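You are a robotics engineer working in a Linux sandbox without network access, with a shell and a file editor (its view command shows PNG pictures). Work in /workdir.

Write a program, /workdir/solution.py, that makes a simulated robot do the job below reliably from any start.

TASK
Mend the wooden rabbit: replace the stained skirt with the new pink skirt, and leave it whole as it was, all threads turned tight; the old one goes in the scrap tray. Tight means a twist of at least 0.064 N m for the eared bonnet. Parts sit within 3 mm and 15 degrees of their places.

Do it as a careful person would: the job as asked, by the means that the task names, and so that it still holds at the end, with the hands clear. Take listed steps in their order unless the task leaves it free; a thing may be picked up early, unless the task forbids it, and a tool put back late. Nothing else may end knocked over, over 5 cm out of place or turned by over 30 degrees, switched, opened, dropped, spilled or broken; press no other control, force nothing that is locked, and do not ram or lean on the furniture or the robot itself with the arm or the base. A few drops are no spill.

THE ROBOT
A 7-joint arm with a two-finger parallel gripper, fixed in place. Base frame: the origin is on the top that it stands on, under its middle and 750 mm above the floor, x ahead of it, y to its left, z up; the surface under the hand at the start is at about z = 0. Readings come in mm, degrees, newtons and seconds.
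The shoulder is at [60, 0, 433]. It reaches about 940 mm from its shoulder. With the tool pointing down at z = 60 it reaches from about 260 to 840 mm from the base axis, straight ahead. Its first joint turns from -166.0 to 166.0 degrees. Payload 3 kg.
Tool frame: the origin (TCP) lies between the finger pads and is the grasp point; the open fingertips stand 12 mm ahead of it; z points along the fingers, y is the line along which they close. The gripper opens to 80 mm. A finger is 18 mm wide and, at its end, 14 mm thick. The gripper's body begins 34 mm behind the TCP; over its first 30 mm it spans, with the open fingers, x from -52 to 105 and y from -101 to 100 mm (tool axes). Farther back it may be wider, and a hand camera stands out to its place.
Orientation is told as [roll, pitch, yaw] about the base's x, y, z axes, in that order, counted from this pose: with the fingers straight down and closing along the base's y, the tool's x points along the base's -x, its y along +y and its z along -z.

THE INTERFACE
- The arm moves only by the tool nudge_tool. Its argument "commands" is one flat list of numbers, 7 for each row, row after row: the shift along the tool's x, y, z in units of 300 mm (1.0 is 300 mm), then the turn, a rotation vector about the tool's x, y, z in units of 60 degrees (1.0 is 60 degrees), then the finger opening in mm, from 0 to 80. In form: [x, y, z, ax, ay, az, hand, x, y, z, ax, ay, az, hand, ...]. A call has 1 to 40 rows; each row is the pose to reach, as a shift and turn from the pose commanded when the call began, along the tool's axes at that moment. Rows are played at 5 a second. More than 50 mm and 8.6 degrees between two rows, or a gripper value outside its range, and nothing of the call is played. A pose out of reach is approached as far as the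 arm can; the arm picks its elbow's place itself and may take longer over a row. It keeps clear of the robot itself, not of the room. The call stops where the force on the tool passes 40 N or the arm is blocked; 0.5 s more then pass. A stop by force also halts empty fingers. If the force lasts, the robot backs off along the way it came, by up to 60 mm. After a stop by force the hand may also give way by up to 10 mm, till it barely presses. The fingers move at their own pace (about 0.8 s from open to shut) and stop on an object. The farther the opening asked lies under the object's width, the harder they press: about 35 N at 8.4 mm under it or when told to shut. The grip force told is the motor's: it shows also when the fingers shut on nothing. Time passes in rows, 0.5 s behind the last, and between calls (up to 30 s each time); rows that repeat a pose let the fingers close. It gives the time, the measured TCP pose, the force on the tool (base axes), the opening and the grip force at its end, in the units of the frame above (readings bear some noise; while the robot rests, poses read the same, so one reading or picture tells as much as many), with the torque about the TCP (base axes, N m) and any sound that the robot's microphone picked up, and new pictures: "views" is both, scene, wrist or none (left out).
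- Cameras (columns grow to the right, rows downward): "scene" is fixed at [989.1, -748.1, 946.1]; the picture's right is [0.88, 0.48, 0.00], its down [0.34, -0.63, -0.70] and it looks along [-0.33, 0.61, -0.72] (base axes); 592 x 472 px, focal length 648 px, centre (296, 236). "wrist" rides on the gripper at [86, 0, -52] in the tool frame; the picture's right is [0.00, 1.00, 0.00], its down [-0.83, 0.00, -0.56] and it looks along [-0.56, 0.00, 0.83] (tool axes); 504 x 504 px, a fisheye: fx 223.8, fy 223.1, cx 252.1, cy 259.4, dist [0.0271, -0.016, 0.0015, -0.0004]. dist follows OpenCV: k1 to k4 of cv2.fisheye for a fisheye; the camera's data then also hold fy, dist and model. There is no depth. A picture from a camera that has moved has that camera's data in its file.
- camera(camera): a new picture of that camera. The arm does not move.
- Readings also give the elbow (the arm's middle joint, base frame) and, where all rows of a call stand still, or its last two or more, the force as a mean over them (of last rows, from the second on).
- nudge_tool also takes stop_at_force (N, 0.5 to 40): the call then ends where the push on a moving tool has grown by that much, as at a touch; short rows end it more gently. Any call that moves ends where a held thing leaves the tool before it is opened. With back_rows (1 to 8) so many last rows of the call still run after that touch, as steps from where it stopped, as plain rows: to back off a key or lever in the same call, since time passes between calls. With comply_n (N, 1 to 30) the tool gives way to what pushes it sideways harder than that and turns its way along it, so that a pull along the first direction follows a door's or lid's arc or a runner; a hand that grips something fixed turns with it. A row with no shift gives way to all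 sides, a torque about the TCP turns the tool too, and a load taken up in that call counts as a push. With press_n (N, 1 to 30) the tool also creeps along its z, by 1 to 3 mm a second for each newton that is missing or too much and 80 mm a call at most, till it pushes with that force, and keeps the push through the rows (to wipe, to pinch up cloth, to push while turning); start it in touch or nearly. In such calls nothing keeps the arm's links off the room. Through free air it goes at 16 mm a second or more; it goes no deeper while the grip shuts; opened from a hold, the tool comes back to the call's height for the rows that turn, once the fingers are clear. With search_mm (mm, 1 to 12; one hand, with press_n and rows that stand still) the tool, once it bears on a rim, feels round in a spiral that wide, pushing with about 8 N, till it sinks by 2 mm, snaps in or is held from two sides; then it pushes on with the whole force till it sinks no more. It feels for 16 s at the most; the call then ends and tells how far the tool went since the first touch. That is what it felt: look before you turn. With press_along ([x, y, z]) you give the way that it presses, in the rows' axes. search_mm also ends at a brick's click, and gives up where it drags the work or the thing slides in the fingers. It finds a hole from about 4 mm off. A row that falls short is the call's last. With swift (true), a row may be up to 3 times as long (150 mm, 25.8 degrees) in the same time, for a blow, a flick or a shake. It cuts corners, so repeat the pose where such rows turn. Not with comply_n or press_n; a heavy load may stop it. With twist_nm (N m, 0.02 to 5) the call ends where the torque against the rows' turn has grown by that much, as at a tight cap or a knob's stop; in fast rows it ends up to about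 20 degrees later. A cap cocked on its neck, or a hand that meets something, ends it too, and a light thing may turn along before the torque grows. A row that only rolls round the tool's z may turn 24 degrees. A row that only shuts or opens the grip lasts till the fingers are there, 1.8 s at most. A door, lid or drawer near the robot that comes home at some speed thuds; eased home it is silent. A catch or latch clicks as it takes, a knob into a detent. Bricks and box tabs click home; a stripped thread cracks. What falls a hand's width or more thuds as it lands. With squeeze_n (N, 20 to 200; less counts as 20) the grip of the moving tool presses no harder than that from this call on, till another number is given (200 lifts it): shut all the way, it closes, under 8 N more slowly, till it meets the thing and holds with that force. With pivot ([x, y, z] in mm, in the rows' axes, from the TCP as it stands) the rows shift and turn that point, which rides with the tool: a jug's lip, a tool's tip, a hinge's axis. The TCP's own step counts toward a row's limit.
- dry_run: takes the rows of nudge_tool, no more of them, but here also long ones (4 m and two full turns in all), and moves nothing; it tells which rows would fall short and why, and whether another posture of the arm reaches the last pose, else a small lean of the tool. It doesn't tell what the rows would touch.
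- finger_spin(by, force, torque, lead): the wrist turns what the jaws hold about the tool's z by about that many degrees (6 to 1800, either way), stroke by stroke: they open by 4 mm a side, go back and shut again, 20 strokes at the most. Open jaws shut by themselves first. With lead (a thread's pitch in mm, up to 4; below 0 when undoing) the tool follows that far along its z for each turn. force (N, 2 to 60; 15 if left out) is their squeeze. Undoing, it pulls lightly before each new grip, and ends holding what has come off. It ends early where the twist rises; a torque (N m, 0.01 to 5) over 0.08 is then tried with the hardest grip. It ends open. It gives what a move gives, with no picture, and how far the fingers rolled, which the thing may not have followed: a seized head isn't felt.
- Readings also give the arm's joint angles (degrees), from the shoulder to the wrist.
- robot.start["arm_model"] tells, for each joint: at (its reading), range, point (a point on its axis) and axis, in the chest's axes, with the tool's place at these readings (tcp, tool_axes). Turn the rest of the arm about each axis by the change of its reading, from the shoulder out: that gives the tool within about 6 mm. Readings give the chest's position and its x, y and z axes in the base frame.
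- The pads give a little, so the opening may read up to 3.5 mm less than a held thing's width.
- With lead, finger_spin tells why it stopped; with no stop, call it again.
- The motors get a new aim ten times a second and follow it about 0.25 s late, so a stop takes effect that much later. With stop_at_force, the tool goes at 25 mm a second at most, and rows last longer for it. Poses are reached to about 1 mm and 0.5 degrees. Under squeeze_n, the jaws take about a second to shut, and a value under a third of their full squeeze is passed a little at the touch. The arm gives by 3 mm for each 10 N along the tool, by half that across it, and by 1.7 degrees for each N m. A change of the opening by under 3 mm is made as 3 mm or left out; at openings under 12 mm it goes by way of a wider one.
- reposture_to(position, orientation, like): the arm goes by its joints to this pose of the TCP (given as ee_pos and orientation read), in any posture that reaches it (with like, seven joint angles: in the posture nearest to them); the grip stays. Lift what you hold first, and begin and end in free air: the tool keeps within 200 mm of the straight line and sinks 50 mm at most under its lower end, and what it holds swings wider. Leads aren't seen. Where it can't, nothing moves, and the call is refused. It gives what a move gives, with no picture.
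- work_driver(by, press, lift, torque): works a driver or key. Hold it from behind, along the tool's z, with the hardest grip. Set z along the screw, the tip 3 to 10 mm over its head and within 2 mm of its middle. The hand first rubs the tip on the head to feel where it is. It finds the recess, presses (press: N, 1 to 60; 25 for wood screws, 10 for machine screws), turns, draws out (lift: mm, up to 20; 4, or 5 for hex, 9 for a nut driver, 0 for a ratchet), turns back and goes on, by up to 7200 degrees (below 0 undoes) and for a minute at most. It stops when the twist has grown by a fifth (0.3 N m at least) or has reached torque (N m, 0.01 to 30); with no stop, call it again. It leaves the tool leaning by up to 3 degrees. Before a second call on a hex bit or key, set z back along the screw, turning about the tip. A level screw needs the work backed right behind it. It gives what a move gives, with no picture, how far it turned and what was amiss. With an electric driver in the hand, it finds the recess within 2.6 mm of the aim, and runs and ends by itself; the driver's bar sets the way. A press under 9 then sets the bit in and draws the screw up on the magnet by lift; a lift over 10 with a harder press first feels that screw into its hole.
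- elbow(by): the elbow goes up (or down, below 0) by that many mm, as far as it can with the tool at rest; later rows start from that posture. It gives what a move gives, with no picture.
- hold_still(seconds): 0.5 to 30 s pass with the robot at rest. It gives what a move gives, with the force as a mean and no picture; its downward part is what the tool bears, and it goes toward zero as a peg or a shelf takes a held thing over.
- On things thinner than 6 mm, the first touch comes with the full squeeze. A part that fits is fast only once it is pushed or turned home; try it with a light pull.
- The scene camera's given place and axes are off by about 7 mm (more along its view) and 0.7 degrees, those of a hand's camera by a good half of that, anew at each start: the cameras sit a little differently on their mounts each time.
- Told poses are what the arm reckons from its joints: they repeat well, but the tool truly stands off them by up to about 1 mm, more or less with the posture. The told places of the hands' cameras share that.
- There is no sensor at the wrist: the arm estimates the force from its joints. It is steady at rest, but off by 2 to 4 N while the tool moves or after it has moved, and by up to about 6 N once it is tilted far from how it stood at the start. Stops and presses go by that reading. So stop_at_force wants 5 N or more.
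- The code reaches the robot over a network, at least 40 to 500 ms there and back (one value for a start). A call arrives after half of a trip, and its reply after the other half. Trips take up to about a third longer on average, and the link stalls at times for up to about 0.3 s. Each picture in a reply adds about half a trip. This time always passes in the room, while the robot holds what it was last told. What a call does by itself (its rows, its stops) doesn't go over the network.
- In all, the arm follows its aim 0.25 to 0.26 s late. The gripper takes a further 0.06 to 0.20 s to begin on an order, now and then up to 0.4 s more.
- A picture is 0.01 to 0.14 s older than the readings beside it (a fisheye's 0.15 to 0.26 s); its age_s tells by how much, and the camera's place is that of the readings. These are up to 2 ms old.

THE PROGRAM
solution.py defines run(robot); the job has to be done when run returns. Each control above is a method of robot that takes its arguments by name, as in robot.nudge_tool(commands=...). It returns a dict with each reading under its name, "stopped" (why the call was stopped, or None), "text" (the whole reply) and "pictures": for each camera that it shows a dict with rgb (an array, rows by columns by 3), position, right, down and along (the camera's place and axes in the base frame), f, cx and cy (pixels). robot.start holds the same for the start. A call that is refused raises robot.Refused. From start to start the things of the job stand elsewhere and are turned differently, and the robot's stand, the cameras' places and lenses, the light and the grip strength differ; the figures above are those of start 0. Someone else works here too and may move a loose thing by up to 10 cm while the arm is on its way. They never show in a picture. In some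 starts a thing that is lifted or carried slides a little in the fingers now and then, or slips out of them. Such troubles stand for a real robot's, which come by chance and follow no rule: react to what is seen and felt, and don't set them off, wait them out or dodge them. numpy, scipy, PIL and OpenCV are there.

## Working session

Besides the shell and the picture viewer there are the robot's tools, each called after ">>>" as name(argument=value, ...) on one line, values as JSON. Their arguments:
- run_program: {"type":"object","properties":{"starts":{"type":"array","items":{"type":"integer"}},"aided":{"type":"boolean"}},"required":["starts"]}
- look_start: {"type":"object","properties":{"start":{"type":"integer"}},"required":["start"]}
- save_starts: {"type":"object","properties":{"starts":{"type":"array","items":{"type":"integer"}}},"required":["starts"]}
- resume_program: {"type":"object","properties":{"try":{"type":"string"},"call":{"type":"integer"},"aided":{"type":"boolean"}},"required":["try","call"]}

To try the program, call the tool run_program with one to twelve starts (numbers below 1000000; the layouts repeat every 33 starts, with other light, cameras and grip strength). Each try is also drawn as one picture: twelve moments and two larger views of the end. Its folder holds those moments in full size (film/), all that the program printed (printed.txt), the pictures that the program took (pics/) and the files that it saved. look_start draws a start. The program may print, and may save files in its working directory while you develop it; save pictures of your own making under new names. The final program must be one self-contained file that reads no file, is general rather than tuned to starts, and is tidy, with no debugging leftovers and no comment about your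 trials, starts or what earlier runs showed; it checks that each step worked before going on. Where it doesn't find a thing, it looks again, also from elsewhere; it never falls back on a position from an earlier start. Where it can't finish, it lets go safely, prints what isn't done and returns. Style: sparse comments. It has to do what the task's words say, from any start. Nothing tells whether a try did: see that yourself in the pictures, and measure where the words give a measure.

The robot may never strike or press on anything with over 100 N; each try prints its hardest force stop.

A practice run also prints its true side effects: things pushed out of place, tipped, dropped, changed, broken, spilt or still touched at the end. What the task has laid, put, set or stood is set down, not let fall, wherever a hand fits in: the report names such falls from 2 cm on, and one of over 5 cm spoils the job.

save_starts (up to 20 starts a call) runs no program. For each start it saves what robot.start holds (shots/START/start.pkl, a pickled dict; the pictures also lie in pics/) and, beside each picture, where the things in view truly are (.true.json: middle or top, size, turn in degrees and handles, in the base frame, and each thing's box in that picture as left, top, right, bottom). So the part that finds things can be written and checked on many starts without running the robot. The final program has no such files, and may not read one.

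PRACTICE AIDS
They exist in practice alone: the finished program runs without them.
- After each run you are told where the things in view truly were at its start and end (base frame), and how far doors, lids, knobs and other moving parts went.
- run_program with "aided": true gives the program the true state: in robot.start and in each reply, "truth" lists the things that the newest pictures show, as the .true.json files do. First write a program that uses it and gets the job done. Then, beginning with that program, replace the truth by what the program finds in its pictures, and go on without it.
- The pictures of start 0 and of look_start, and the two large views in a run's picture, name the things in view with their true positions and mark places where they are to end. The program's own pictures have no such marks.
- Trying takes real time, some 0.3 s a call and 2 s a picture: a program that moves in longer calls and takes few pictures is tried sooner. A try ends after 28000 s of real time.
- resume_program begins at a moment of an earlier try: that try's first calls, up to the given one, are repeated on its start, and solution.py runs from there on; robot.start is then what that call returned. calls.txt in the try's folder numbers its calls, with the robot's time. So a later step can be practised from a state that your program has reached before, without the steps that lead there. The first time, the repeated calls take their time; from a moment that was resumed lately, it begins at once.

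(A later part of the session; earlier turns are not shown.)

```bash
cd /workdir; cat src/70_look.py; python -m pyflakes solution.py 2>&1 | head; awk 'length>140' solution.py | wc -l
```

```text
# ---------------------------------------------------------------- keeping track of things

# Places for the hand camera to look from: how far beside the thing, and how high.
HIGH, LOW, BESIDE = ((120, 620), (300, 600)), ((110, 428), (240, 413)), ((180, 300),)
NEAR, CLOSE = ((130, 225), (170, 205)), ((135, 150), (165, 170))
GAZES = ((0, 90), (0, 105), (180, 55), (180, 40), (90, 60), (270, 60))
# How freely a fit may shift (mm) and turn (degrees) a thing.
UPRIGHT, NUDGED, TUMBLED = np.array([8, 8, 0, 0, 0, 10]), np.array([8, 8, 0, 0, 0, 3]), np.array([5, 5, 2, 10, 10, 10])
IN_HAND, ON_ROD = np.array([3, 0.5, 3, 0.7, 4, 5]), np.array([0.5, 0.5, 2, 0, 0, 10])


class Scout(Bench):
    def __init__(self, robot):
        self.robot, arm = robot, Arm(robot)
        super().__init__(arm, Room(np.zeros(3), np.array(robot.start["pictures"]["scene"]["position"])))
        self.first = View(robot.start["pictures"]["wrist"], arm.cast), arm.tcp, arm.tool
        self.lost, self.blind, self.missed_from, self.way = [], [], np.zeros(3), None

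    def go(self, ways):
        """Takes the hand to the beginning of the best of the ways that it can get to."""
        for self.way in cheapest(ways)[:15]:
            goal, load = self.way.q[0], 45 * bool(self.held)
            routes = (self.planner.route(goal, self.things, load, inland) for inland in (35, 0, -999)[0 if load else 2:])
            route = next(filter(None, routes), None)
            try:
                for q in route or ():
                    self.arm.reposture(q)
            except self.robot.Refused:
                self.planner.failed.append(self.way)
                continue
            if route:
                return self.way
        raise NoWay("the arm finds no clear way")

    def tour(self, centre, tiers, spread=330):
        """One view from each of the tiers, so that they show as much as can be of the place round the centre."""
        arm, (first, p, R) = self.arm, self.first
        ways = []
        for tier in set(tiers):
            for side, (reach, height), (spin, dip) in product(range(0, 360, 30), tier, GAZES):
                tool, lens = aim(side + spin, dip), at(centre, height) + reach * ray(side)
                ways.append(make_way((lens, tier), 0, [(lens - tool @ CAMERA, tool)]))
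        ways = [way for way in ways if way.p[0, 2] > 90]
        ways = self.planner.rank(ways, self.things, load=45 * bool(self.held), limit=300, least=18)
        probes = (square(420, 60).reshape(-1, 1, 3) + np.outer((40, 150, 260), UP)).reshape(-1, 3) * spread / 330
        need = np.exp(-(np.linalg.norm(probes[:, :2] + 0.3 * spread * unit(centre[:2]), axis=1) / spread) ** 2)
        probes += centre
        sights = [first.sample(first.open, (probes[None] - way.p[0]) @ way.R[0] @ R.T + p)[1][0]
                  * unit(way.choice[0] - probes)[:, 2] ** 2 for way in ways]
        taken, views = [], []

        def cost(way, sight, tier):
            novelty = min((np.linalg.norm(way.choice[0] - old.choice[0]) / min(200, 1.5 * spread)
                           + np.linalg.norm(rotvec(way.R[0] @ old.R[0].T)) / 90 for old in taken), default=0)
            travel = np.abs(way.q[0] - arm.q).max() / 150 + np.linalg.norm(way.q[0] - arm.q) / 400
            strain = 6 * np.exp(-arm.kin.margin(way.q[0]) / 7)
            line = np.linspace(centre + 25 * UP, way.choice[0], 30)[3:]
            hidden = (self.room.heights[self.room.cells(line)] > line[:, 2]).any() or slab_depth(line[0], line[-1] - line[0]) < 1
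            return (9 * (way.choice[1] != tier) + 5 * hidden * (spread < 200) + self.planner.shunned(way.q) + travel + strain
                    - novelty - 6 * sight @ need / need.sum())

        for tier in tiers:
            for way, sight in zip(ways, sights):
                way.cost = cost(way, sight, tier)
            taken.append(self.go(ways))
            need *= 1 - 0.6 * next(sight for way, sight in zip(ways, sights) if way is taken[-1])
            views.append(self.look())
        return views

    def scene(self):
        picture = self.robot.camera(camera="scene")["pictures"]["scene"]
        return View(picture, colour_cast(picture))

    def survey(self):
        """Finds the rabbit, the pink skirt and the tray, corrects the hand camera's mount and maps the rest."""
        rabbit = [Thing("stand", np.zeros(3))] + [Thing(name, PARTS[name].seat * UP) for name in ("stained skirt", *ORDER[1:])]
        pink, tray = Thing("pink skirt", np.zeros(3)), Thing("tray", np.zeros(3))
        views, mount = [self.first[0]], self.arm.mount
        for attempt in range(3):
            search([self.scene()], rabbit, np.zeros(3), 950)
            self.room = self.planner.room = Room(rabbit[0].p, self.room.lens)
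            views += self.tour(rabbit[0].p, (HIGH,) * 4 + (LOW,) * 3)
            reach = 450 + 200 * attempt
            if search(views, rabbit, rabbit[0].p, reach - 300) > 0.24 and search(views, [pink], rabbit[0].p, reach, rabbit) > 0.24:
                fit(views, [rabbit, [pink]], UPRIGHT, mount=mount, windows=(8, 5, 4, 3))
                if search(views, [tray], rabbit[0].p, reach, [*rabbit, pink]) > 0.4:
                    if fit(views, [rabbit, [pink], [tray]], UPRIGHT, mount=mount, windows=(4, 3, 2)).min() > 0.5:
                        self.stack, self.loose = rabbit, [pink, tray]
                        self.room.chart(views, [rabbit[0], pink, tray])
                        views += self.tour(at(rabbit[0].p, 70), (BESIDE,) * 3, 90)
                        fit(views, [rabbit, [pink], [tray]], UPRIGHT, mount=mount, windows=(5, 3, 2, 2))
                        return
            views, mount[:] = [], 0
        raise Trouble("the rabbit, the pink skirt and the tray were not all found")

    def track(self):
        if self.held:
            self.held.R = self.arm.tool @ self.grip.R.T
            self.held.p = self.arm.tcp - self.held.R @ self.grip.p

    def look(self):
        view = self.arm.look()
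        self.track()
        return view

    def hiders(self, group):
        names = [thing.name for thing in group]
        return [thing for thing in [*self.things, self.held] if thing and thing.name not in names]

    def match(self, views, group, play, windows=(8, 5, 3, 2), frame=np.eye(3)):
        """Fits copies of the group to the views. Gives them with a score from 0 to 2, by outline and by colour."""
        trial, others = [thing.copy() for thing in group], self.hiders(group)
        outline = fit(views, [trial], play, others, windows=windows, frame=frame)[0]
        colour = resemblance(views, trial, others)[0]
        return (outline + colour) * (outline > 0.5 and colour > 0.15), trial

    @staticmethod
    def adopt(group, trial):
        for thing, new in zip(group, trial):
            thing.p, thing.R = new.p, new.R

    def shows(self, view, group):
        sketch = Sketch(view, group, self.hiders(group), size=50)
        return (sketch.mine & sketch.open).sum() > 0.25 * sketch.whole

    def lose(self, thing):
        self.lost = [other for other in self.lost if other is not thing] + [thing]

    def locate(self, group, views=None, slack=10):
        """Measures the group's place unless it is hidden; it counts as lost if it isn't about where it was.

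        If it was missed from here before and then found in the same place, something unknown hides it."""
        views = [view for view in views or [self.look()] if self.shows(view, group)]
        if not views:
            return
        score, trial = self.match(views, group, NUDGED, (10, 6, 3, 2))
        if score and np.linalg.norm(trial[0].p - group[0].p) <= slack:
            self.adopt(group, trial)
        elif len(views) > 1 or not any(np.linalg.norm(group[0].p - p) < 4 and np.linalg.norm(views[0].origin - lens) < 40
                                       for p, lens in self.blind):
            self.missed_from = views[0].origin
            self.lose(group[0])
            raise Trouble(f"the {group[0].name} is not where it was")

    def find_fixture(self, thing):
        """Looks for the rabbit or the tray round where it was."""
        group = self.stack if thing is self.stand else [thing]
        views = self.tour(thing.p, (LOW,) * 3, 220)
        trial = [member.copy() for member in group]
        search(views, trial, thing.p, 200, self.hiders(group))
        score, trial = self.match(views, trial, UPRIGHT)
        if not score:
            raise Trouble(f"the {thing.name} is not in sight")
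        self.adopt(group, trial)

    def seated(self, views, part):
        """The score and pose of the part on its seat, facing the way that is most like the views."""
        if part is self.stand:
            turned = [Thing(part.name, part.p, part.facing + spin) for spin in range(0, 360, 10)]
            trials = sorted(turned, key=lambda trial: -self.likeness(views, trial))[:3]
        else:
            seat = at(self.stand.p, PARTS[part.name].seat)
            trials = likest(views, part, [seat], attitudes(part, [0], 30), self.hiders([part]), 0, 1)
            rivals = [trial for trial in trials if abs(wrap(trial.facing - trials[0].facing)) > 90]
            trials = trials[:2] + rivals[:1] + [Thing(part.name, seat, part.facing)] * (part in self.stack)
        score, (pose,) = max((self.match(views, [trial], ON_ROD, (5, 3, 2)) for trial in trials), key=lambda m: m[0])
        return score, self.right_way_round(views, pose)

    def right_way_round(self, views, part):
        """A bonnet's front is told by the pink insides of its ears alone."""
        def pinkness(pose):
            return sum(weight ** 2 * (view.sample(view.tone[..., 0] + view.tone[..., 1], points[None])[0].mean() - 0.2)
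                       for view in views for colour, weight, points in Sketch(view, [pose], self.hiders([part])).patches()
                       if colour == PINK)

        return max(part, part.copy().shift(0, turn(180 * part.R[:, 2]), part.p), key=pinkness) if part.name == "bonnet" else part

    def dropped(self, views, part, centre, reach):
        """Scores and rough poses for the part on the table, however it lies; the likeliest first."""
        taken = [thing for thing in self.loose if thing.name != "tray"]
        axes = [*attitudes(part, [0, 180], 120), *attitudes(part, [np.median(LYING[part.name])], 60)]
        trials = []
        for colour in part.colours:
            places = [self.floor(p) for p in sightings(views, part, colour, centre, reach, 16)
                      if (self.room.inland[self.room.cells(p)] > -20 or under_slab(p, 15))
                      and all(thing.footprint(p) > 5 for thing in taken)]
            trials += [likest(views, part, [place], axes, self.hiders([part]), 30, 5)[0] for place in places[:5]]
        return sorted(((self.likeness(views, trial), trial) for trial in trials), key=lambda m: -m[0])

    def likeness(self, views, part):
        return resemblance(views, [part], self.hiders([part]), rim=False)[0]

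    def head_matches(self, views, place, others):
        """Scores and poses for the head, which is placed as a ball first and then turned by its marks."""
        ball = likest(views, Thing("ball", place), [place], [np.eye(3)], others, 12, 2)[0]
        fit(views, [[ball]], TUMBLED * (1, 1, 1, 0, 0, 0), others)
        for marks, R in head_attitudes(views, ball.middle):
            head = Thing("head", ball.middle - 20 * UP).shift(0, R, ball.middle)
            score, pose = self.match(views, [head], TUMBLED / 2, (4, 3, 2))
            yield score and max(score + 0.3 * marks, 0.1), pose

    def lying(self, views, part):
        """The score and pose of a part whose place on the table is roughly known."""
        place, others, matches = self.floor(part.middle), self.hiders([part]), []
        if part.name == "head":
            matches += self.head_matches(views, place, others)
        else:
            for group, count in (([0], 3), ([180] * (part.name not in ("bonnet", "collar")), 2), (LYING[part.name], 6)):
                trials = likest(views, part, [place], attitudes(part, group, 30), others, 18, 3)
                matches += [self.match(views, [trial], TUMBLED) for trial in trials[:count]]
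        score, (pose,) = max(matches, key=lambda m: m[0])
        if pose.tilt < 10 or pose.tilt > 170 and part.name == "collar":
            _, (pose,) = self.match(views, [Thing(part.name, self.floor(pose.middle), pose.facing)], UPRIGHT, (4, 3, 2))
        return score, self.right_way_round(views, pose)

    def find_part(self, part):
        """Looks for a part that has dropped or been moved. Tells whether it is on the rod."""
        if part in self.loose:
            self.loose.remove(part)
        centre, views = at(part.middle, 0), []
        next_up = len(self.stack) <= len(ORDER) and PARTS[part.name].seat == PARTS[ORDER[len(self.stack) - 1]].seat
        for tiers, reach in (((LOW,) * 3, 220), ((HIGH,) * 3 + (LOW,) * 2, 480)):
            views += self.tour(centre, tiers, min(reach, 330))
            self.locate(self.stack, views)
            on_rod, seated = self.seated(views, part) if next_up else (0, part)
            guesses = [guess for guess in self.dropped(views, part, centre, reach) if guess[0] > 0.1][:2]
            if on_rod and all(self.likeness(views, seated) > 0.8 * like for like, _ in guesses):
                self.adopt([part], [seated])
                self.stack.append(part)
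                return True
            for _, rough in guesses:
                self.loose.append(rough)
                try:
                    score, pose = self.lying(self.tour(at(rough.middle, 0), (NEAR,) + (CLOSE,) * 3, 60), rough)
                finally:
                    self.loose.remove(rough)
                if score:
                    self.adopt([part], [pose])
                    self.loose.append(part)
                    return False
        raise Trouble(f"the {part.name} is not in sight")

    def check_grip(self, view):
        """Measures how the held part sits in the fingers, where it may slide and swivel. Tells whether it was seen."""
        tcp, tool = self.arm.tcp, self.arm.tool
        play = IN_HAND * (0.05 if self.held.name == "head" else 1, 1, 1, 1, 1, 1)  # a ball's outline tells little of its distance

        def trial(slide, swivel):
            part = self.held.copy().shift(-slide * UP, turn(swivel * tool[:, 1]), tcp)
            score, pose = self.match([view], [part], play, (12, 8, 4, 3), np.stack([ahead(tool), tool[:, 1], UP], 1))
            return score - 0.1 * bool(slide or swivel), pose

        score, pose = trial(0, 0)
        if score < 1.3:
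            score, pose = max((trial(*slip) for slip in product((0, 8, 17, 27, 38), range(-40, 41, 10))), key=lambda m: m[0])
        if score > 0:
            self.adopt([self.held], pose)
            self.grip = Grip.of(self.held, tcp, tool)
        return score > 0

    def hangs(self):
        """Moves the lifted hand a little aside; tells whether the stand's green disc goes along."""
        first = self.look()
        self.arm.move(self.arm.p + 15 * self.arm.R[:, 1], step=2)
        second, grid = self.look(), square(72, 3) + at(self.stand.p, 9)
        before = first.sample(first.likeness(GREEN), grid)[0]
        stayed, followed = (np.abs(second.sample(second.likeness(GREEN), grid + shift)[0] - before).sum()
                            for shift in (0, second.origin - first.origin))
        return followed < stayed
python3.13: No module named pyflakes
0
```

>>> run_program(starts=[264,265,266,267,268,269,270,271,272,273])

```text
start 264: the program ran to its end; ended at 1395 s after 592 calls; force stops 0; side effects: none; picture: runs/065_start264/film.png
truly, at the start (base frame, mm): rabbit stand middle [641.0, -31.0, 86.0], turned 39.0 degrees; pink skirt middle [700.0, -213.0, 25.0], turned 13.0 degrees; blue bodice middle [644.0, -34.0, 91.0], turned 39.0 degrees; ruff collar middle [641.0, -31.0, 115.0], turned 39.0 degrees; wooden rabbit head middle [644.0, -34.0, 140.0], turned 39.0 degrees; eared bonnet middle [641.0, -31.0, 194.0], turned 39.0 degrees; stained skirt middle [641.0, -31.0, 47.0], turned 39.0 degrees; scrap tray top [660.0, 125.0, 4.0], turned 90.0 degrees; doll ear middle [269.0, -163.0, 224.0], turned to 0.1 degrees (shut -60.0, open 60.0); bead-head pin middle [357.0, -484.0, 54.0], turned -90.0 degrees; bead-head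 pin middle [344.0, -484.0, 52.0], turned -90.0 degrees; pink ribbon roll middle [351.0, -336.0, 19.0], turned -90.0 degrees; lace roll middle [335.0, -299.0, 18.0], turned -90.0 degrees; far doll arm middle [297.0, -209.0, 67.0], turned to 0.0 degrees (shut -40.0, open 170.0); crystal magnet middle [388.0, -511.0, 28.0], turned -90.0 degrees; grey ribbon roll middle [310.0, -285.0, 20.0], turned -90.0 degrees
truly, at the end (base frame, mm): rabbit stand middle [643.0, -33.0, 86.0], turned 29.0 degrees; pink skirt middle [643.0, -32.0, 47.0], turned 77.0 degrees; blue bodice middle [644.0, -36.0, 91.0], turned 28.0 degrees; ruff collar middle [643.0, -32.0, 115.0], turned 24.0 degrees; wooden rabbit head middle [645.0, -36.0, 140.0], turned 28.0 degrees; eared bonnet middle [643.0, -33.0, 194.0], turned 28.0 degrees; stained skirt middle [658.0, 125.0, 29.0], turned 127.0 degrees; scrap tray top [660.0, 125.0, 4.0], turned 90.0 degrees; doll ear middle [269.0, -163.0, 224.0], turned to 0.1 degrees (shut -60.0, open 60.0); ball of yarn middle [448.0, 1.0, 49.0], turned -83.0 degrees; ball of yarn middle [379.0, 67.0, 104.0], turned -70.0 degrees; ball of yarn middle [337.0, -14.0, 53.0], turned 110.0 degrees; far doll arm middle [297.0, -209.0, 67.0], turned to 0.0 degrees (shut -40.0, open 170.0); doll ear middle [195.0, -161.0, 224.0], turned to 0.1 degrees (shut -60.0, open 60.0); wicker basket middle [390.0, 70.0, 43.0], turned -82.0 degrees; lace roll middle [335.0, -299.0, 18.0], turned -90.0 degrees
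truly, parts that move: doll ear turns from -60 (shut) to 60 (open) degrees: 0.1 at the start, 0.1 to 0.1 on the way, 0.1 at the end; far doll arm turns from -40 (shut) to 170 (open) degrees: 0 at the start, 0 to 0 on the way, 0 at the end; doll ear turns from -60 (shut) to 60 (open) degrees: 0.1 at the start, 0.1 to 0.1 on the way, 0.1 at the end; doll ear turns from -60 (shut) to 60 (open) degrees: 0.1 at the start, 0.1 to 0.1 on the way, 0.1 at the end; doll leg turns from -12 (shut) to 85 (open) degrees: -0.1 at the start, -0.1 to -0.1 on the way, -0.1 at the end
Setback: the stained skirt is not where it was.
Setback: the bonnet is not where it was.

start 265: the program ran to its end; ended at 1190 s after 571 calls; force stops 0; side effects: none; picture: runs/065_start265/film.png
truly, at the start (base frame, mm): rabbit stand middle [719.0, -58.0, 86.0], turned 89.0 degrees; pink skirt middle [619.0, -234.0, 25.0], turned 96.0 degrees; blue bodice middle [722.0, -58.0, 91.0], turned 89.0 degrees; ruff collar middle [719.0, -58.0, 115.0], turned 89.0 degrees; wooden rabbit head middle [722.0, -58.0, 140.0], turned 89.0 degrees; eared bonnet middle [719.0, -58.0, 194.0], turned 89.0 degrees; stained skirt middle [719.0, -58.0, 47.0], turned 89.0 degrees; scrap tray top [660.0, 125.0, 4.0], turned 90.0 degrees; ball of yarn middle [427.0, 153.0, 55.0], turned 99.0 degrees; ball of yarn middle [379.0, 67.0, 104.0], turned -70.0 degrees; ball of yarn middle [320.0, 137.0, 48.0], turned -94.0 degrees; wicker basket middle [390.0, 70.0, 43.0], turned -82.0 degrees
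truly, at the end (base frame, mm): rabbit stand middle [721.0, -52.0, 86.0], turned 75.0 degrees; pink skirt middle [720.0, -51.0, 47.0], turned -101.0 degrees; blue bodice middle [724.0, -53.0, 91.0], turned 74.0 degrees; ruff collar middle [720.0, -52.0, 115.0], turned 79.0 degrees; wooden rabbit head middle [724.0, -52.0, 140.0], turned 74.0 degrees; eared bonnet middle [721.0, -52.0, 194.0], turned 74.0 degrees; stained skirt middle [647.0, 132.0, 29.0], turned 115.0 degrees; scrap tray top [660.0, 125.0, 4.0], turned 90.0 degrees; doll ear middle [269.0, -163.0, 224.0], turned to 0.1 degrees (shut -60.0, open 60.0); ball of yarn middle [448.0, 1.0, 49.0], turned -83.0 degrees; ball of yarn middle [379.0, 67.0, 104.0], turned -70.0 degrees; far doll arm middle [297.0, -209.0, 67.0], turned to 0.0 degrees (shut -40.0, open 170.0)
truly, parts that move: doll ear turns from -60 (shut) to 60 (open) degrees: 0.1 at the start, 0.1 to 0.1 on the way, 0.1 at the end; doll ear turns from -60 (shut) to 60 (open) degrees: 0.1 at the start, 0.1 to 0.1 on the way, 0.1 at the end; far doll arm turns from -40 (shut) to 170 (open) degrees: 0 at the start, 0 to 0 on the way, 0 at the end; doll ear turns from -60 (shut) to 60 (open) degrees: 0.1 at the start, 0.1 to 0.1 on the way, 0.1 at the end

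start 266: the program ran to its end; ended at 1128 s after 535 calls; force stops 0; side effects: none; picture: runs/065_start266/film.png
truly, at the start (base frame, mm): rabbit stand middle [666.0, -167.0, 86.0], turned 70.0 degrees; pink skirt middle [732.0, -22.0, 25.0], turned 62.0 degrees; blue bodice middle [670.0, -168.0, 91.0], turned 70.0 degrees; ruff collar middle [666.0, -167.0, 115.0], turned 70.0 degrees; wooden rabbit head middle [670.0, -168.0, 140.0], turned 70.0 degrees; eared bonnet middle [666.0, -167.0, 194.0], turned 70.0 degrees; stained skirt middle [666.0, -167.0, 47.0], turned 70.0 degrees; scrap tray top [660.0, 125.0, 4.0], turned 90.0 degrees; doll ear middle [269.0, -163.0, 224.0], turned to 0.1 degrees (shut -60.0, open 60.0); doll ear middle [195.0, -161.0, 224.0], turned to 0.1 degrees (shut -60.0, open 60.0); far doll arm middle [297.0, -209.0, 67.0], turned to 0.0 degrees (shut -40.0, open 170.0); felt rabbit doll middle [230.0, -211.0, 106.0], turned -90.0 degrees; lace roll middle [335.0, -299.0, 18.0], turned -90.0 degrees; grey ribbon roll middle [310.0, -285.0, 20.0], turned -90.0 degrees; pink ribbon roll middle [351.0, -336.0, 19.0], turned -90.0 degrees; doll skirt middle [227.0, -235.0, 50.0], its own corners [[177.0, -216.0, 6.0], [168.0, -348.0, 36.0], [268.0, -344.0, 33.0], [278.0, -169.0, 11.0]], 49% lying open
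truly, at the end (base frame, mm): rabbit stand middle [666.0, -168.0, 86.0], turned 62.0 degrees; pink skirt middle [666.0, -168.0, 47.0], turned 72.0 degrees; blue bodice middle [669.0, -171.0, 91.0], turned 62.0 degrees; ruff collar middle [665.0, -169.0, 115.0], turned 62.0 degrees; wooden rabbit head middle [668.0, -171.0, 140.0], turned 62.0 degrees; eared bonnet middle [666.0, -168.0, 194.0], turned 59.0 degrees; stained skirt middle [672.0, 116.0, 29.0], turned 156.0 degrees; scrap tray top [660.0, 125.0, 4.0], turned 90.0 degrees
truly, parts that move: doll ear turns from -60 (shut) to 60 (open) degrees: 0.1 at the start, 0.1 to 0.1 on the way, 0.1 at the end; doll ear turns from -60 (shut) to 60 (open) degrees: 0.1 at the start, 0.1 to 0.1 on the way, 0.1 at the end; far doll arm turns from -40 (shut) to 170 (open) degrees: 0 at the start, 0 to 0 on the way, 0 at the end; doll ear turns from -60 (shut) to 60 (open) degrees: 0.1 at the start, 0.1 to 0.1 on the way, 0.1 at the end; doll leg turns from -12 (shut) to 85 (open) degrees: -0.1 at the start, -0.1 to -0.1 on the way, -0.1 at the end

start 267: the program ran to its end; ended at 1183 s after 626 calls; force stops 0; side effects: none; picture: runs/065_start267/film.png
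truly, at the start (base frame, mm): rabbit stand middle [633.0, -61.0, 86.0], turned 106.0 degrees; pink skirt middle [608.0, -181.0, 25.0], turned -51.0 degrees; blue bodice middle [637.0, -60.0, 91.0], turned 106.0 degrees; ruff collar middle [633.0, -61.0, 115.0], turned 106.0 degrees; wooden rabbit head middle [637.0, -60.0, 140.0], turned 106.0 degrees; eared bonnet middle [633.0, -61.0, 194.0], turned 106.0 degrees; stained skirt middle [633.0, -61.0, 47.0], turned 106.0 degrees; scrap tray top [660.0, 125.0, 4.0], turned 90.0 degrees; doll ear middle [269.0, -163.0, 224.0], turned to 0.1 degrees (shut -60.0, open 60.0); doll ear middle [195.0, -161.0, 224.0], turned to 0.1 degrees (shut -60.0, open 60.0); felt rabbit doll middle [230.0, -211.0, 106.0], turned -90.0 degrees; far doll arm middle [297.0, -209.0, 67.0], turned to 0.0 degrees (shut -40.0, open 170.0); doll skirt middle [227.0, -235.0, 50.0], its own corners [[177.0, -216.0, 6.0], [168.0, -348.0, 36.0], [268.0, -344.0, 33.0], [278.0, -169.0, 11.0]], 49% lying open; grey ribbon roll middle [310.0, -285.0, 20.0], turned -90.0 degrees; lace roll middle [335.0, -299.0, 18.0], turned -90.0 degrees; pink ribbon roll middle [351.0, -336.0, 19.0], turned -90.0 degrees
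truly, at the end (base frame, mm): rabbit stand middle [634.0, -70.0, 86.0], turned 99.0 degrees; pink skirt middle [634.0, -71.0, 47.0], turned -47.0 degrees; blue bodice middle [638.0, -70.0, 91.0], turned 98.0 degrees; ruff collar middle [634.0, -70.0, 115.0], turned 100.0 degrees; wooden rabbit head middle [638.0, -70.0, 140.0], turned 100.0 degrees; eared bonnet middle [634.0, -70.0, 194.0], turned 99.0 degrees; stained skirt middle [645.0, 131.0, 29.0], turned -163.0 degrees; scrap tray top [660.0, 125.0, 4.0], turned 90.0 degrees; scrap tray middle [660.0, 125.0, 11.0], turned 90.0 degrees; ball of yarn middle [448.0, 1.0, 49.0], turned -83.0 degrees
truly, parts that move: doll ear turns from -60 (shut) to 60 (open) degrees: 0.1 at the start, 0.1 to 0.1 on the way, 0.1 at the end; doll ear turns from -60 (shut) to 60 (open) degrees: 0.1 at the start, 0.1 to 0.1 on the way, 0.1 at the end; far doll arm turns from -40 (shut) to 170 (open) degrees: 0 at the start, 0 to 0 on the way, 0 at the end; doll ear turns from -60 (shut) to 60 (open) degrees: 0.1 at the start, 0.1 to 0.1 on the way, 0.1 at the end; doll leg turns from -12 (shut) to 85 (open) degrees: -0.1 at the start, -0.1 to -0.1 on the way, -0.1 at the end
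Setback: the head is not where it was.

start 268: the program ran to its end; ended at 1236 s after 574 calls; force stops 0; side effects: none; picture: runs/065_start268/film.png
truly, at the start (base frame, mm): rabbit stand middle [617.0, -38.0, 86.0], turned 68.0 degrees; pink skirt middle [721.0, -221.0, 25.0], turned -18.0 degrees; blue bodice middle [621.0, -39.0, 91.0], turned 68.0 degrees; ruff collar middle [617.0, -38.0, 115.0], turned 68.0 degrees; wooden rabbit head middle [621.0, -39.0, 140.0], turned 68.0 degrees; eared bonnet middle [617.0, -38.0, 194.0], turned 68.0 degrees; stained skirt middle [617.0, -38.0, 47.0], turned 68.0 degrees; scrap tray top [660.0, 125.0, 4.0], turned 90.0 degrees; ball of yarn middle [379.0, 67.0, 104.0], turned -70.0 degrees; ball of yarn middle [448.0, 1.0, 49.0], turned -83.0 degrees; doll ear middle [269.0, -163.0, 224.0], turned to 0.1 degrees (shut -60.0, open 60.0); ball of yarn middle [427.0, 153.0, 55.0], turned 99.0 degrees; ball of yarn middle [337.0, -14.0, 53.0], turned 110.0 degrees; wicker basket middle [390.0, 70.0, 43.0], turned -82.0 degrees; scrap tray middle [660.0, 125.0, 11.0], turned 90.0 degrees; doll ear middle [195.0, -161.0, 224.0], turned to 0.1 degrees (shut -60.0, open 60.0)
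truly, at the end (base frame, mm): rabbit stand middle [616.0, -40.0, 86.0], turned 60.0 degrees; pink skirt middle [617.0, -40.0, 47.0], turned 42.0 degrees; blue bodice middle [619.0, -42.0, 91.0], turned 60.0 degrees; ruff collar middle [615.0, -40.0, 115.0], turned 61.0 degrees; wooden rabbit head middle [619.0, -42.0, 140.0], turned 60.0 degrees; eared bonnet middle [616.0, -40.0, 194.0], turned 59.0 degrees; stained skirt middle [649.0, 133.0, 29.0], turned 154.0 degrees; scrap tray top [660.0, 125.0, 4.0], turned 90.0 degrees; doll ear middle [269.0, -163.0, 224.0], turned to 0.1 degrees (shut -60.0, open 60.0); ball of yarn middle [448.0, 1.0, 49.0], turned -83.0 degrees; ball of yarn middle [379.0, 67.0, 104.0], turned -70.0 degrees; doll ear middle [195.0, -161.0, 224.0], turned to 0.1 degrees (shut -60.0, open 60.0); ball of yarn middle [337.0, -14.0, 53.0], turned 110.0 degrees; far doll arm middle [297.0, -209.0, 67.0], turned to 0.0 degrees (shut -40.0, open 170.0); wicker basket middle [390.0, 70.0, 43.0], turned -82.0 degrees; felt rabbit doll middle [230.0, -211.0, 106.0], turned -90.0 degrees
truly, parts that move: doll ear turns from -60 (shut) to 60 (open) degrees: 0.1 at the start, 0.1 to 0.1 on the way, 0.1 at the end; doll ear turns from -60 (shut) to 60 (open) degrees: 0.1 at the start, 0.1 to 0.1 on the way, 0.1 at the end; far doll arm turns from -40 (shut) to 170 (open) degrees: 0 at the start, 0 to 0 on the way, 0 at the end; doll ear turns from -60 (shut) to 60 (open) degrees: 0.1 at the start, 0.1 to 0.1 on the way, 0.1 at the end
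Setback: the part slipped in the fingers.

start 269: the program ran to its end; ended at 1122 s after 577 calls; force stops 0; side effects: none; picture: runs/065_start269/film.png
truly, at the start (base frame, mm): rabbit stand middle [697.0, -44.0, 86.0], turned 92.0 degrees; pink skirt middle [585.0, -176.0, 25.0], turned -127.0 degrees; blue bodice middle [700.0, -44.0, 91.0], turned 92.0 degrees; ruff collar middle [697.0, -44.0, 115.0], turned 92.0 degrees; wooden rabbit head middle [700.0, -44.0, 140.0], turned 92.0 degrees; eared bonnet middle [697.0, -44.0, 194.0], turned 92.0 degrees; stained skirt middle [697.0, -44.0, 47.0], turned 92.0 degrees; scrap tray top [660.0, 125.0, 4.0], turned 90.0 degrees; doll ear middle [269.0, -163.0, 224.0], turned to 0.1 degrees (shut -60.0, open 60.0); doll ear middle [195.0, -161.0, 224.0], turned to 0.1 degrees (shut -60.0, open 60.0); far doll arm middle [297.0, -209.0, 67.0], turned to 0.0 degrees (shut -40.0, open 170.0); felt rabbit doll middle [230.0, -211.0, 106.0], turned -90.0 degrees; lace roll middle [335.0, -299.0, 18.0], turned -90.0 degrees; grey ribbon roll middle [310.0, -285.0, 20.0], turned -90.0 degrees; pink ribbon roll middle [351.0, -336.0, 19.0], turned -90.0 degrees; doll skirt middle [227.0, -235.0, 50.0], its own corners [[177.0, -216.0, 6.0], [168.0, -348.0, 36.0], [268.0, -344.0, 33.0], [278.0, -169.0, 11.0]], 49% lying open
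truly, at the end (base frame, mm): rabbit stand middle [695.0, -47.0, 86.0], turned 83.0 degrees; pink skirt middle [694.0, -46.0, 47.0], turned -164.0 degrees; blue bodice middle [699.0, -48.0, 91.0], turned 83.0 degrees; ruff collar middle [695.0, -46.0, 115.0], turned 85.0 degrees; wooden rabbit head middle [698.0, -47.0, 140.0], turned 84.0 degrees; eared bonnet middle [695.0, -47.0, 194.0], turned 82.0 degrees; stained skirt middle [656.0, 127.0, 29.0], turned 115.0 degrees; scrap tray top [660.0, 125.0, 4.0], turned 90.0 degrees; doll ear middle [269.0, -163.0, 224.0], turned to 0.1 degrees (shut -60.0, open 60.0); ball of yarn middle [448.0, 1.0, 49.0], turned -83.0 degrees; ball of yarn middle [379.0, 67.0, 104.0], turned -70.0 degrees; far doll arm middle [297.0, -209.0, 67.0], turned to 0.0 degrees (shut -40.0, open 170.0); ball of yarn middle [337.0, -14.0, 53.0], turned 110.0 degrees; doll ear middle [195.0, -161.0, 224.0], turned to 0.1 degrees (shut -60.0, open 60.0); lace roll middle [335.0, -299.0, 18.0], turned -90.0 degrees; pink ribbon roll middle [351.0, -336.0, 19.0], turned -90.0 degrees
truly, parts that move: doll ear turns from -60 (shut) to 60 (open) degrees: 0.1 at the start, 0.1 to 0.1 on the way, 0.1 at the end; doll ear turns from -60 (shut) to 60 (open) degrees: 0.1 at the start, 0.1 to 0.1 on the way, 0.1 at the end; far doll arm turns from -40 (shut) to 170 (open) degrees: 0 at the start, 0 to 0 on the way, 0 at the end; doll ear turns from -60 (shut) to 60 (open) degrees: 0.1 at the start, 0.1 to 0.1 on the way, 0.1 at the end; doll leg turns from -12 (shut) to 85 (open) degrees: -0.1 at the start, -0.1 to -0.1 on the way, -0.1 at the end
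Setback: the stained skirt is not where it was.

start 270: the program ran to its end; ended at 1288 s after 546 calls; force stops 0; side effects: none; picture: runs/065_start270/film.png
truly, at the start (base frame, mm): rabbit stand middle [627.0, -32.0, 86.0], turned 82.0 degrees; pink skirt middle [664.0, -219.0, 25.0], turned -88.0 degrees; blue bodice middle [631.0, -32.0, 91.0], turned 82.0 degrees; ruff collar middle [627.0, -32.0, 115.0], turned 82.0 degrees; wooden rabbit head middle [631.0, -32.0, 140.0], turned 82.0 degrees; eared bonnet middle [627.0, -32.0, 194.0], turned 82.0 degrees; stained skirt middle [627.0, -32.0, 47.0], turned 82.0 degrees; scrap tray top [660.0, 125.0, 4.0], turned 90.0 degrees; ball of yarn middle [379.0, 67.0, 104.0], turned -70.0 degrees; ball of yarn middle [427.0, 153.0, 55.0], turned 99.0 degrees; ball of yarn middle [320.0, 137.0, 48.0], turned -94.0 degrees; wicker basket middle [390.0, 70.0, 43.0], turned -82.0 degrees; ball of yarn middle [448.0, 1.0, 49.0], turned -83.0 degrees; ball of yarn middle [337.0, -14.0, 53.0], turned 110.0 degrees; scrap tray middle [660.0, 125.0, 11.0], turned 90.0 degrees; doll ear middle [269.0, -163.0, 224.0], turned to 0.1 degrees (shut -60.0, open 60.0)
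truly, at the end (base frame, mm): rabbit stand middle [628.0, -32.0, 86.0], turned 71.0 degrees; pink skirt middle [628.0, -33.0, 47.0], turned 56.0 degrees; blue bodice middle [631.0, -34.0, 91.0], turned 71.0 degrees; ruff collar middle [628.0, -33.0, 115.0], turned 71.0 degrees; wooden rabbit head middle [630.0, -33.0, 140.0], turned 70.0 degrees; eared bonnet middle [628.0, -32.0, 194.0], turned 71.0 degrees; stained skirt middle [647.0, 133.0, 29.0], turned 175.0 degrees; scrap tray top [660.0, 125.0, 4.0], turned 90.0 degrees; ball of yarn middle [379.0, 67.0, 104.0], turned -70.0 degrees; ball of yarn middle [448.0, 1.0, 49.0], turned -83.0 degrees; doll ear middle [269.0, -163.0, 224.0], turned to 0.1 degrees (shut -60.0, open 60.0); scrap tray middle [660.0, 125.0, 11.0], turned 90.0 degrees; ball of yarn middle [427.0, 153.0, 55.0], turned 99.0 degrees; ball of yarn middle [337.0, -14.0, 53.0], turned 110.0 degrees; wicker basket middle [390.0, 70.0, 43.0], turned -82.0 degrees
truly, parts that move: doll ear turns from -60 (shut) to 60 (open) degrees: 0.1 at the start, 0.1 to 0.1 on the way, 0.1 at the end; doll ear turns from -60 (shut) to 60 (open) degrees: 0.1 at the start, 0.1 to 0.1 on the way, 0.1 at the end; doll ear turns from -60 (shut) to 60 (open) degrees: 0.1 at the start, 0.1 to 0.1 on the way, 0.1 at the end; far doll arm turns from -40 (shut) to 170 (open) degrees: 0 at the start, 0 to 0 on the way, 0 at the end; doll leg turns from -12 (shut) to 85 (open) degrees: -0.1 at the start, -0.1 to -0.1 on the way, -0.1 at the end

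start 271: the program ran to its end; ended at 1349 s after 586 calls; force stops 0; side effects: none; picture: runs/065_start271/film.png
truly, at the start (base frame, mm): rabbit stand middle [408.0, -72.0, 86.0], turned 8.0 degrees; pink skirt middle [395.0, 55.0, 25.0], turned -40.0 degrees; blue bodice middle [409.0, -75.0, 91.0], turned 8.0 degrees; ruff collar middle [408.0, -72.0, 115.0], turned 8.0 degrees; wooden rabbit head middle [409.0, -76.0, 140.0], turned 8.0 degrees; eared bonnet middle [408.0, -72.0, 194.0], turned 8.0 degrees; stained skirt middle [408.0, -72.0, 47.0], turned 8.0 degrees; scrap tray top [575.0, -10.0, 4.0], turned 0.0 degrees
truly, at the end (base frame, mm): rabbit stand middle [409.0, -72.0, 86.0], turned -2.0 degrees; pink skirt middle [409.0, -72.0, 47.0], turned 47.0 degrees; blue bodice middle [408.0, -75.0, 91.0], turned -2.0 degrees; ruff collar middle [409.0, -72.0, 115.0], turned -4.0 degrees; wooden rabbit head middle [409.0, -76.0, 140.0], turned -2.0 degrees; eared bonnet middle [409.0, -72.0, 194.0], turned -3.0 degrees; stained skirt middle [588.0, -26.0, 29.0], turned -30.0 degrees; ball of yarn middle [451.0, 202.0, 49.0], turned -173.0 degrees; ball of yarn middle [517.0, 271.0, 104.0], turned -160.0 degrees; doll ear middle [287.0, 381.0, 224.0], turned to 0.1 degrees (shut -60.0, open 60.0); scrap tray middle [575.0, -10.0, 11.0], turned 0.0 degrees; ball of yarn middle [436.0, 313.0, 53.0], turned 20.0 degrees; ball of yarn middle [603.0, 223.0, 55.0], turned 9.0 degrees; wicker basket middle [520.0, 260.0, 43.0], turned -172.0 degrees; doll ear middle [289.0, 455.0, 224.0], turned to 0.1 degrees (shut -60.0, open 60.0); far doll arm middle [241.0, 353.0, 67.0], turned to 0.0 degrees (shut -40.0, open 170.0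)
truly, parts that move: doll ear turns from -60 (shut) to 60 (open) degrees: 0.1 at the start, 0.1 to 0.1 on the way, 0.1 at the end; doll ear turns from -60 (shut) to 60 (open) degrees: 0.1 at the start, 0.1 to 0.1 on the way, 0.1 at the end; doll ear turns from -60 (shut) to 60 (open) degrees: 0.1 at the start, 0.1 to 0.1 on the way, 0.1 at the end; far doll arm turns from -40 (shut) to 170 (open) degrees: 0 at the start, 0 to 0 on the way, 0 at the end

start 272: the program ran to its end; ended at 1271 s after 600 calls; force stops 0; side effects: none; picture: runs/065_start272/film.png
truly, at the start (base frame, mm): rabbit stand middle [332.0, -31.0, 86.0], turned -16.0 degrees; pink skirt middle [261.0, 160.0, 25.0], turned 66.0 degrees; blue bodice middle [331.0, -34.0, 91.0], turned -16.0 degrees; ruff collar middle [332.0, -31.0, 115.0], turned -16.0 degrees; wooden rabbit head middle [331.0, -34.0, 140.0], turned -16.0 degrees; eared bonnet middle [332.0, -31.0, 194.0], turned -16.0 degrees; stained skirt middle [332.0, -31.0, 47.0], turned -16.0 degrees; scrap tray top [575.0, -10.0, 4.0], turned 0.0 degrees; scrap tray middle [575.0, -10.0, 11.0], turned 0.0 degrees; ball of yarn middle [451.0, 202.0, 49.0], turned -173.0 degrees; ball of yarn middle [517.0, 270.0, 104.0], turned -160.0 degrees
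truly, at the end (base frame, mm): rabbit stand middle [332.0, -31.0, 86.0], turned -15.0 degrees; pink skirt middle [332.0, -32.0, 47.0], turned -95.0 degrees; blue bodice middle [262.0, 307.0, 19.0], turned 120.0 degrees; ruff collar middle [432.0, 34.0, 5.0], turned -52.0 degrees; wooden rabbit head middle [239.0, 21.0, 20.0], turned -4.0 degrees; eared bonnet middle [678.0, -97.0, 33.0], turned -50.0 degrees; stained skirt middle [576.0, -17.0, 29.0], turned -74.0 degrees; scrap tray top [576.0, -10.0, 4.0], turned 0.0 degrees; scrap tray middle [576.0, -10.0, 11.0], turned 0.0 degrees; ball of yarn middle [451.0, 202.0, 49.0], turned -173.0 degrees; ball of yarn middle [517.0, 270.0, 104.0], turned -160.0 degrees; ball of yarn middle [603.0, 223.0, 55.0], turned 9.0 degrees; wicker basket middle [520.0, 260.0, 43.0], turned -172.0 degrees; ball of yarn middle [436.0, 313.0, 53.0], turned 20.0 degrees; doll ear middle [287.0, 381.0, 224.0], turned to 0.1 degrees (shut -60.0, open 60.0)
truly, parts that move: doll ear turns from -60 (shut) to 60 (open) degrees: 0.1 at the start, 0.1 to 0.1 on the way, 0.1 at the end; far doll arm turns from -40 (shut) to 170 (open) degrees: 0 at the start, 0 to 1 on the way, 1 at the end; doll ear turns from -60 (shut) to 60 (open) degrees: 0.1 at the start, 0.1 to 0.1 on the way, 0.1 at the end; doll ear turns from -60 (shut) to 60 (open) degrees: 0.1 at the start, 0.1 to 0.1 on the way, 0.1 at the end
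Setback: the part slipped in the fingers.
Setback: the part slipped in the fingers.
Setback: the pink skirt is not where it was.
Setback: the pink skirt is not where it was.
Setback: the part slipped in the fingers.
Setback: the arm finds no clear way.
Setback: the arm finds no clear way.
Setback: the arm finds no clear way.
Setback: the arm finds no clear way.
Setback: the arm finds no clear way.
Setback: the arm finds no clear way.
Giving up: too much went wrong.
Not done: the bodice is not on the rabbit; the collar is not on the rabbit; the head is not on the rabbit; the bonnet is not on the rabbit; the bonnet is not tight.

start 273: the program ran to its end; ended at 1187 s after 604 calls; force stops 0; side effects: none; picture: runs/065_start273/film.png
truly, at the start (base frame, mm): rabbit stand middle [679.0, -62.0, 86.0], turned 149.0 degrees; pink skirt middle [682.0, -215.0, 25.0], turned 62.0 degrees; blue bodice middle [681.0, -59.0, 91.0], turned 149.0 degrees; ruff collar middle [679.0, -62.0, 115.0], turned 149.0 degrees; wooden rabbit head middle [681.0, -59.0, 140.0], turned 149.0 degrees; eared bonnet middle [679.0, -62.0, 194.0], turned 149.0 degrees; stained skirt middle [679.0, -62.0, 47.0], turned 149.0 degrees; scrap tray top [660.0, 125.0, 4.0], turned 90.0 degrees; ball of yarn middle [379.0, 67.0, 104.0], turned -70.0 degrees; ball of yarn middle [427.0, 153.0, 55.0], turned 99.0 degrees; ball of yarn middle [320.0, 137.0, 48.0], turned -94.0 degrees; wicker basket middle [390.0, 70.0, 43.0], turned -82.0 degrees; ball of yarn middle [337.0, -14.0, 53.0], turned 110.0 degrees; ball of yarn middle [448.0, 1.0, 49.0], turned -83.0 degrees
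truly, at the end (base frame, mm): rabbit stand middle [679.0, -60.0, 86.0], turned 143.0 degrees; pink skirt middle [679.0, -60.0, 47.0], turned -119.0 degrees; blue bodice middle [681.0, -57.0, 91.0], turned 143.0 degrees; ruff collar middle [679.0, -59.0, 115.0], turned 143.0 degrees; wooden rabbit head middle [682.0, -57.0, 140.0], turned 143.0 degrees; eared bonnet middle [679.0, -60.0, 194.0], turned 142.0 degrees; stained skirt middle [649.0, 133.0, 29.0], turned -172.0 degrees; scrap tray top [660.0, 125.0, 4.0], turned 90.0 degrees; doll ear middle [269.0, -163.0, 224.0], turned to 0.1 degrees (shut -60.0, open 60.0); ball of yarn middle [448.0, 1.0, 49.0], turned -83.0 degrees; ball of yarn middle [379.0, 67.0, 104.0], turned -70.0 degrees; doll ear middle [195.0, -161.0, 224.0], turned to 0.1 degrees (shut -60.0, open 60.0); ball of yarn middle [337.0, -14.0, 53.0], turned 110.0 degrees; far doll arm middle [297.0, -209.0, 67.0], turned to 0.0 degrees (shut -40.0, open 170.0); wicker basket middle [390.0, 70.0, 43.0], turned -82.0 degrees; felt rabbit doll middle [230.0, -211.0, 106.0], turned -90.0 degrees
truly, parts that move: doll ear turns from -60 (shut) to 60 (open) degrees: 0.1 at the start, 0.1 to 0.1 on the way, 0.1 at the end; doll ear turns from -60 (shut) to 60 (open) degrees: 0.1 at the start, 0.1 to 0.1 on the way, 0.1 at the end; doll ear turns from -60 (shut) to 60 (open) degrees: 0.1 at the start, 0.1 to 0.1 on the way, 0.1 at the end; far doll arm turns from -40 (shut) to 170 (open) degrees: 0 at the start, 0 to 0 on the way, 0 at the end; near doll arm turns from -40 (shut) to 170 (open) degrees: 0 at the start, 0 to 0 on the way, 0 at the end; doll leg turns from -12 (shut) to 85 (open) degrees: -0.1 at the start, -0.1 to -0.1 on the way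, -0.1 at the end
```

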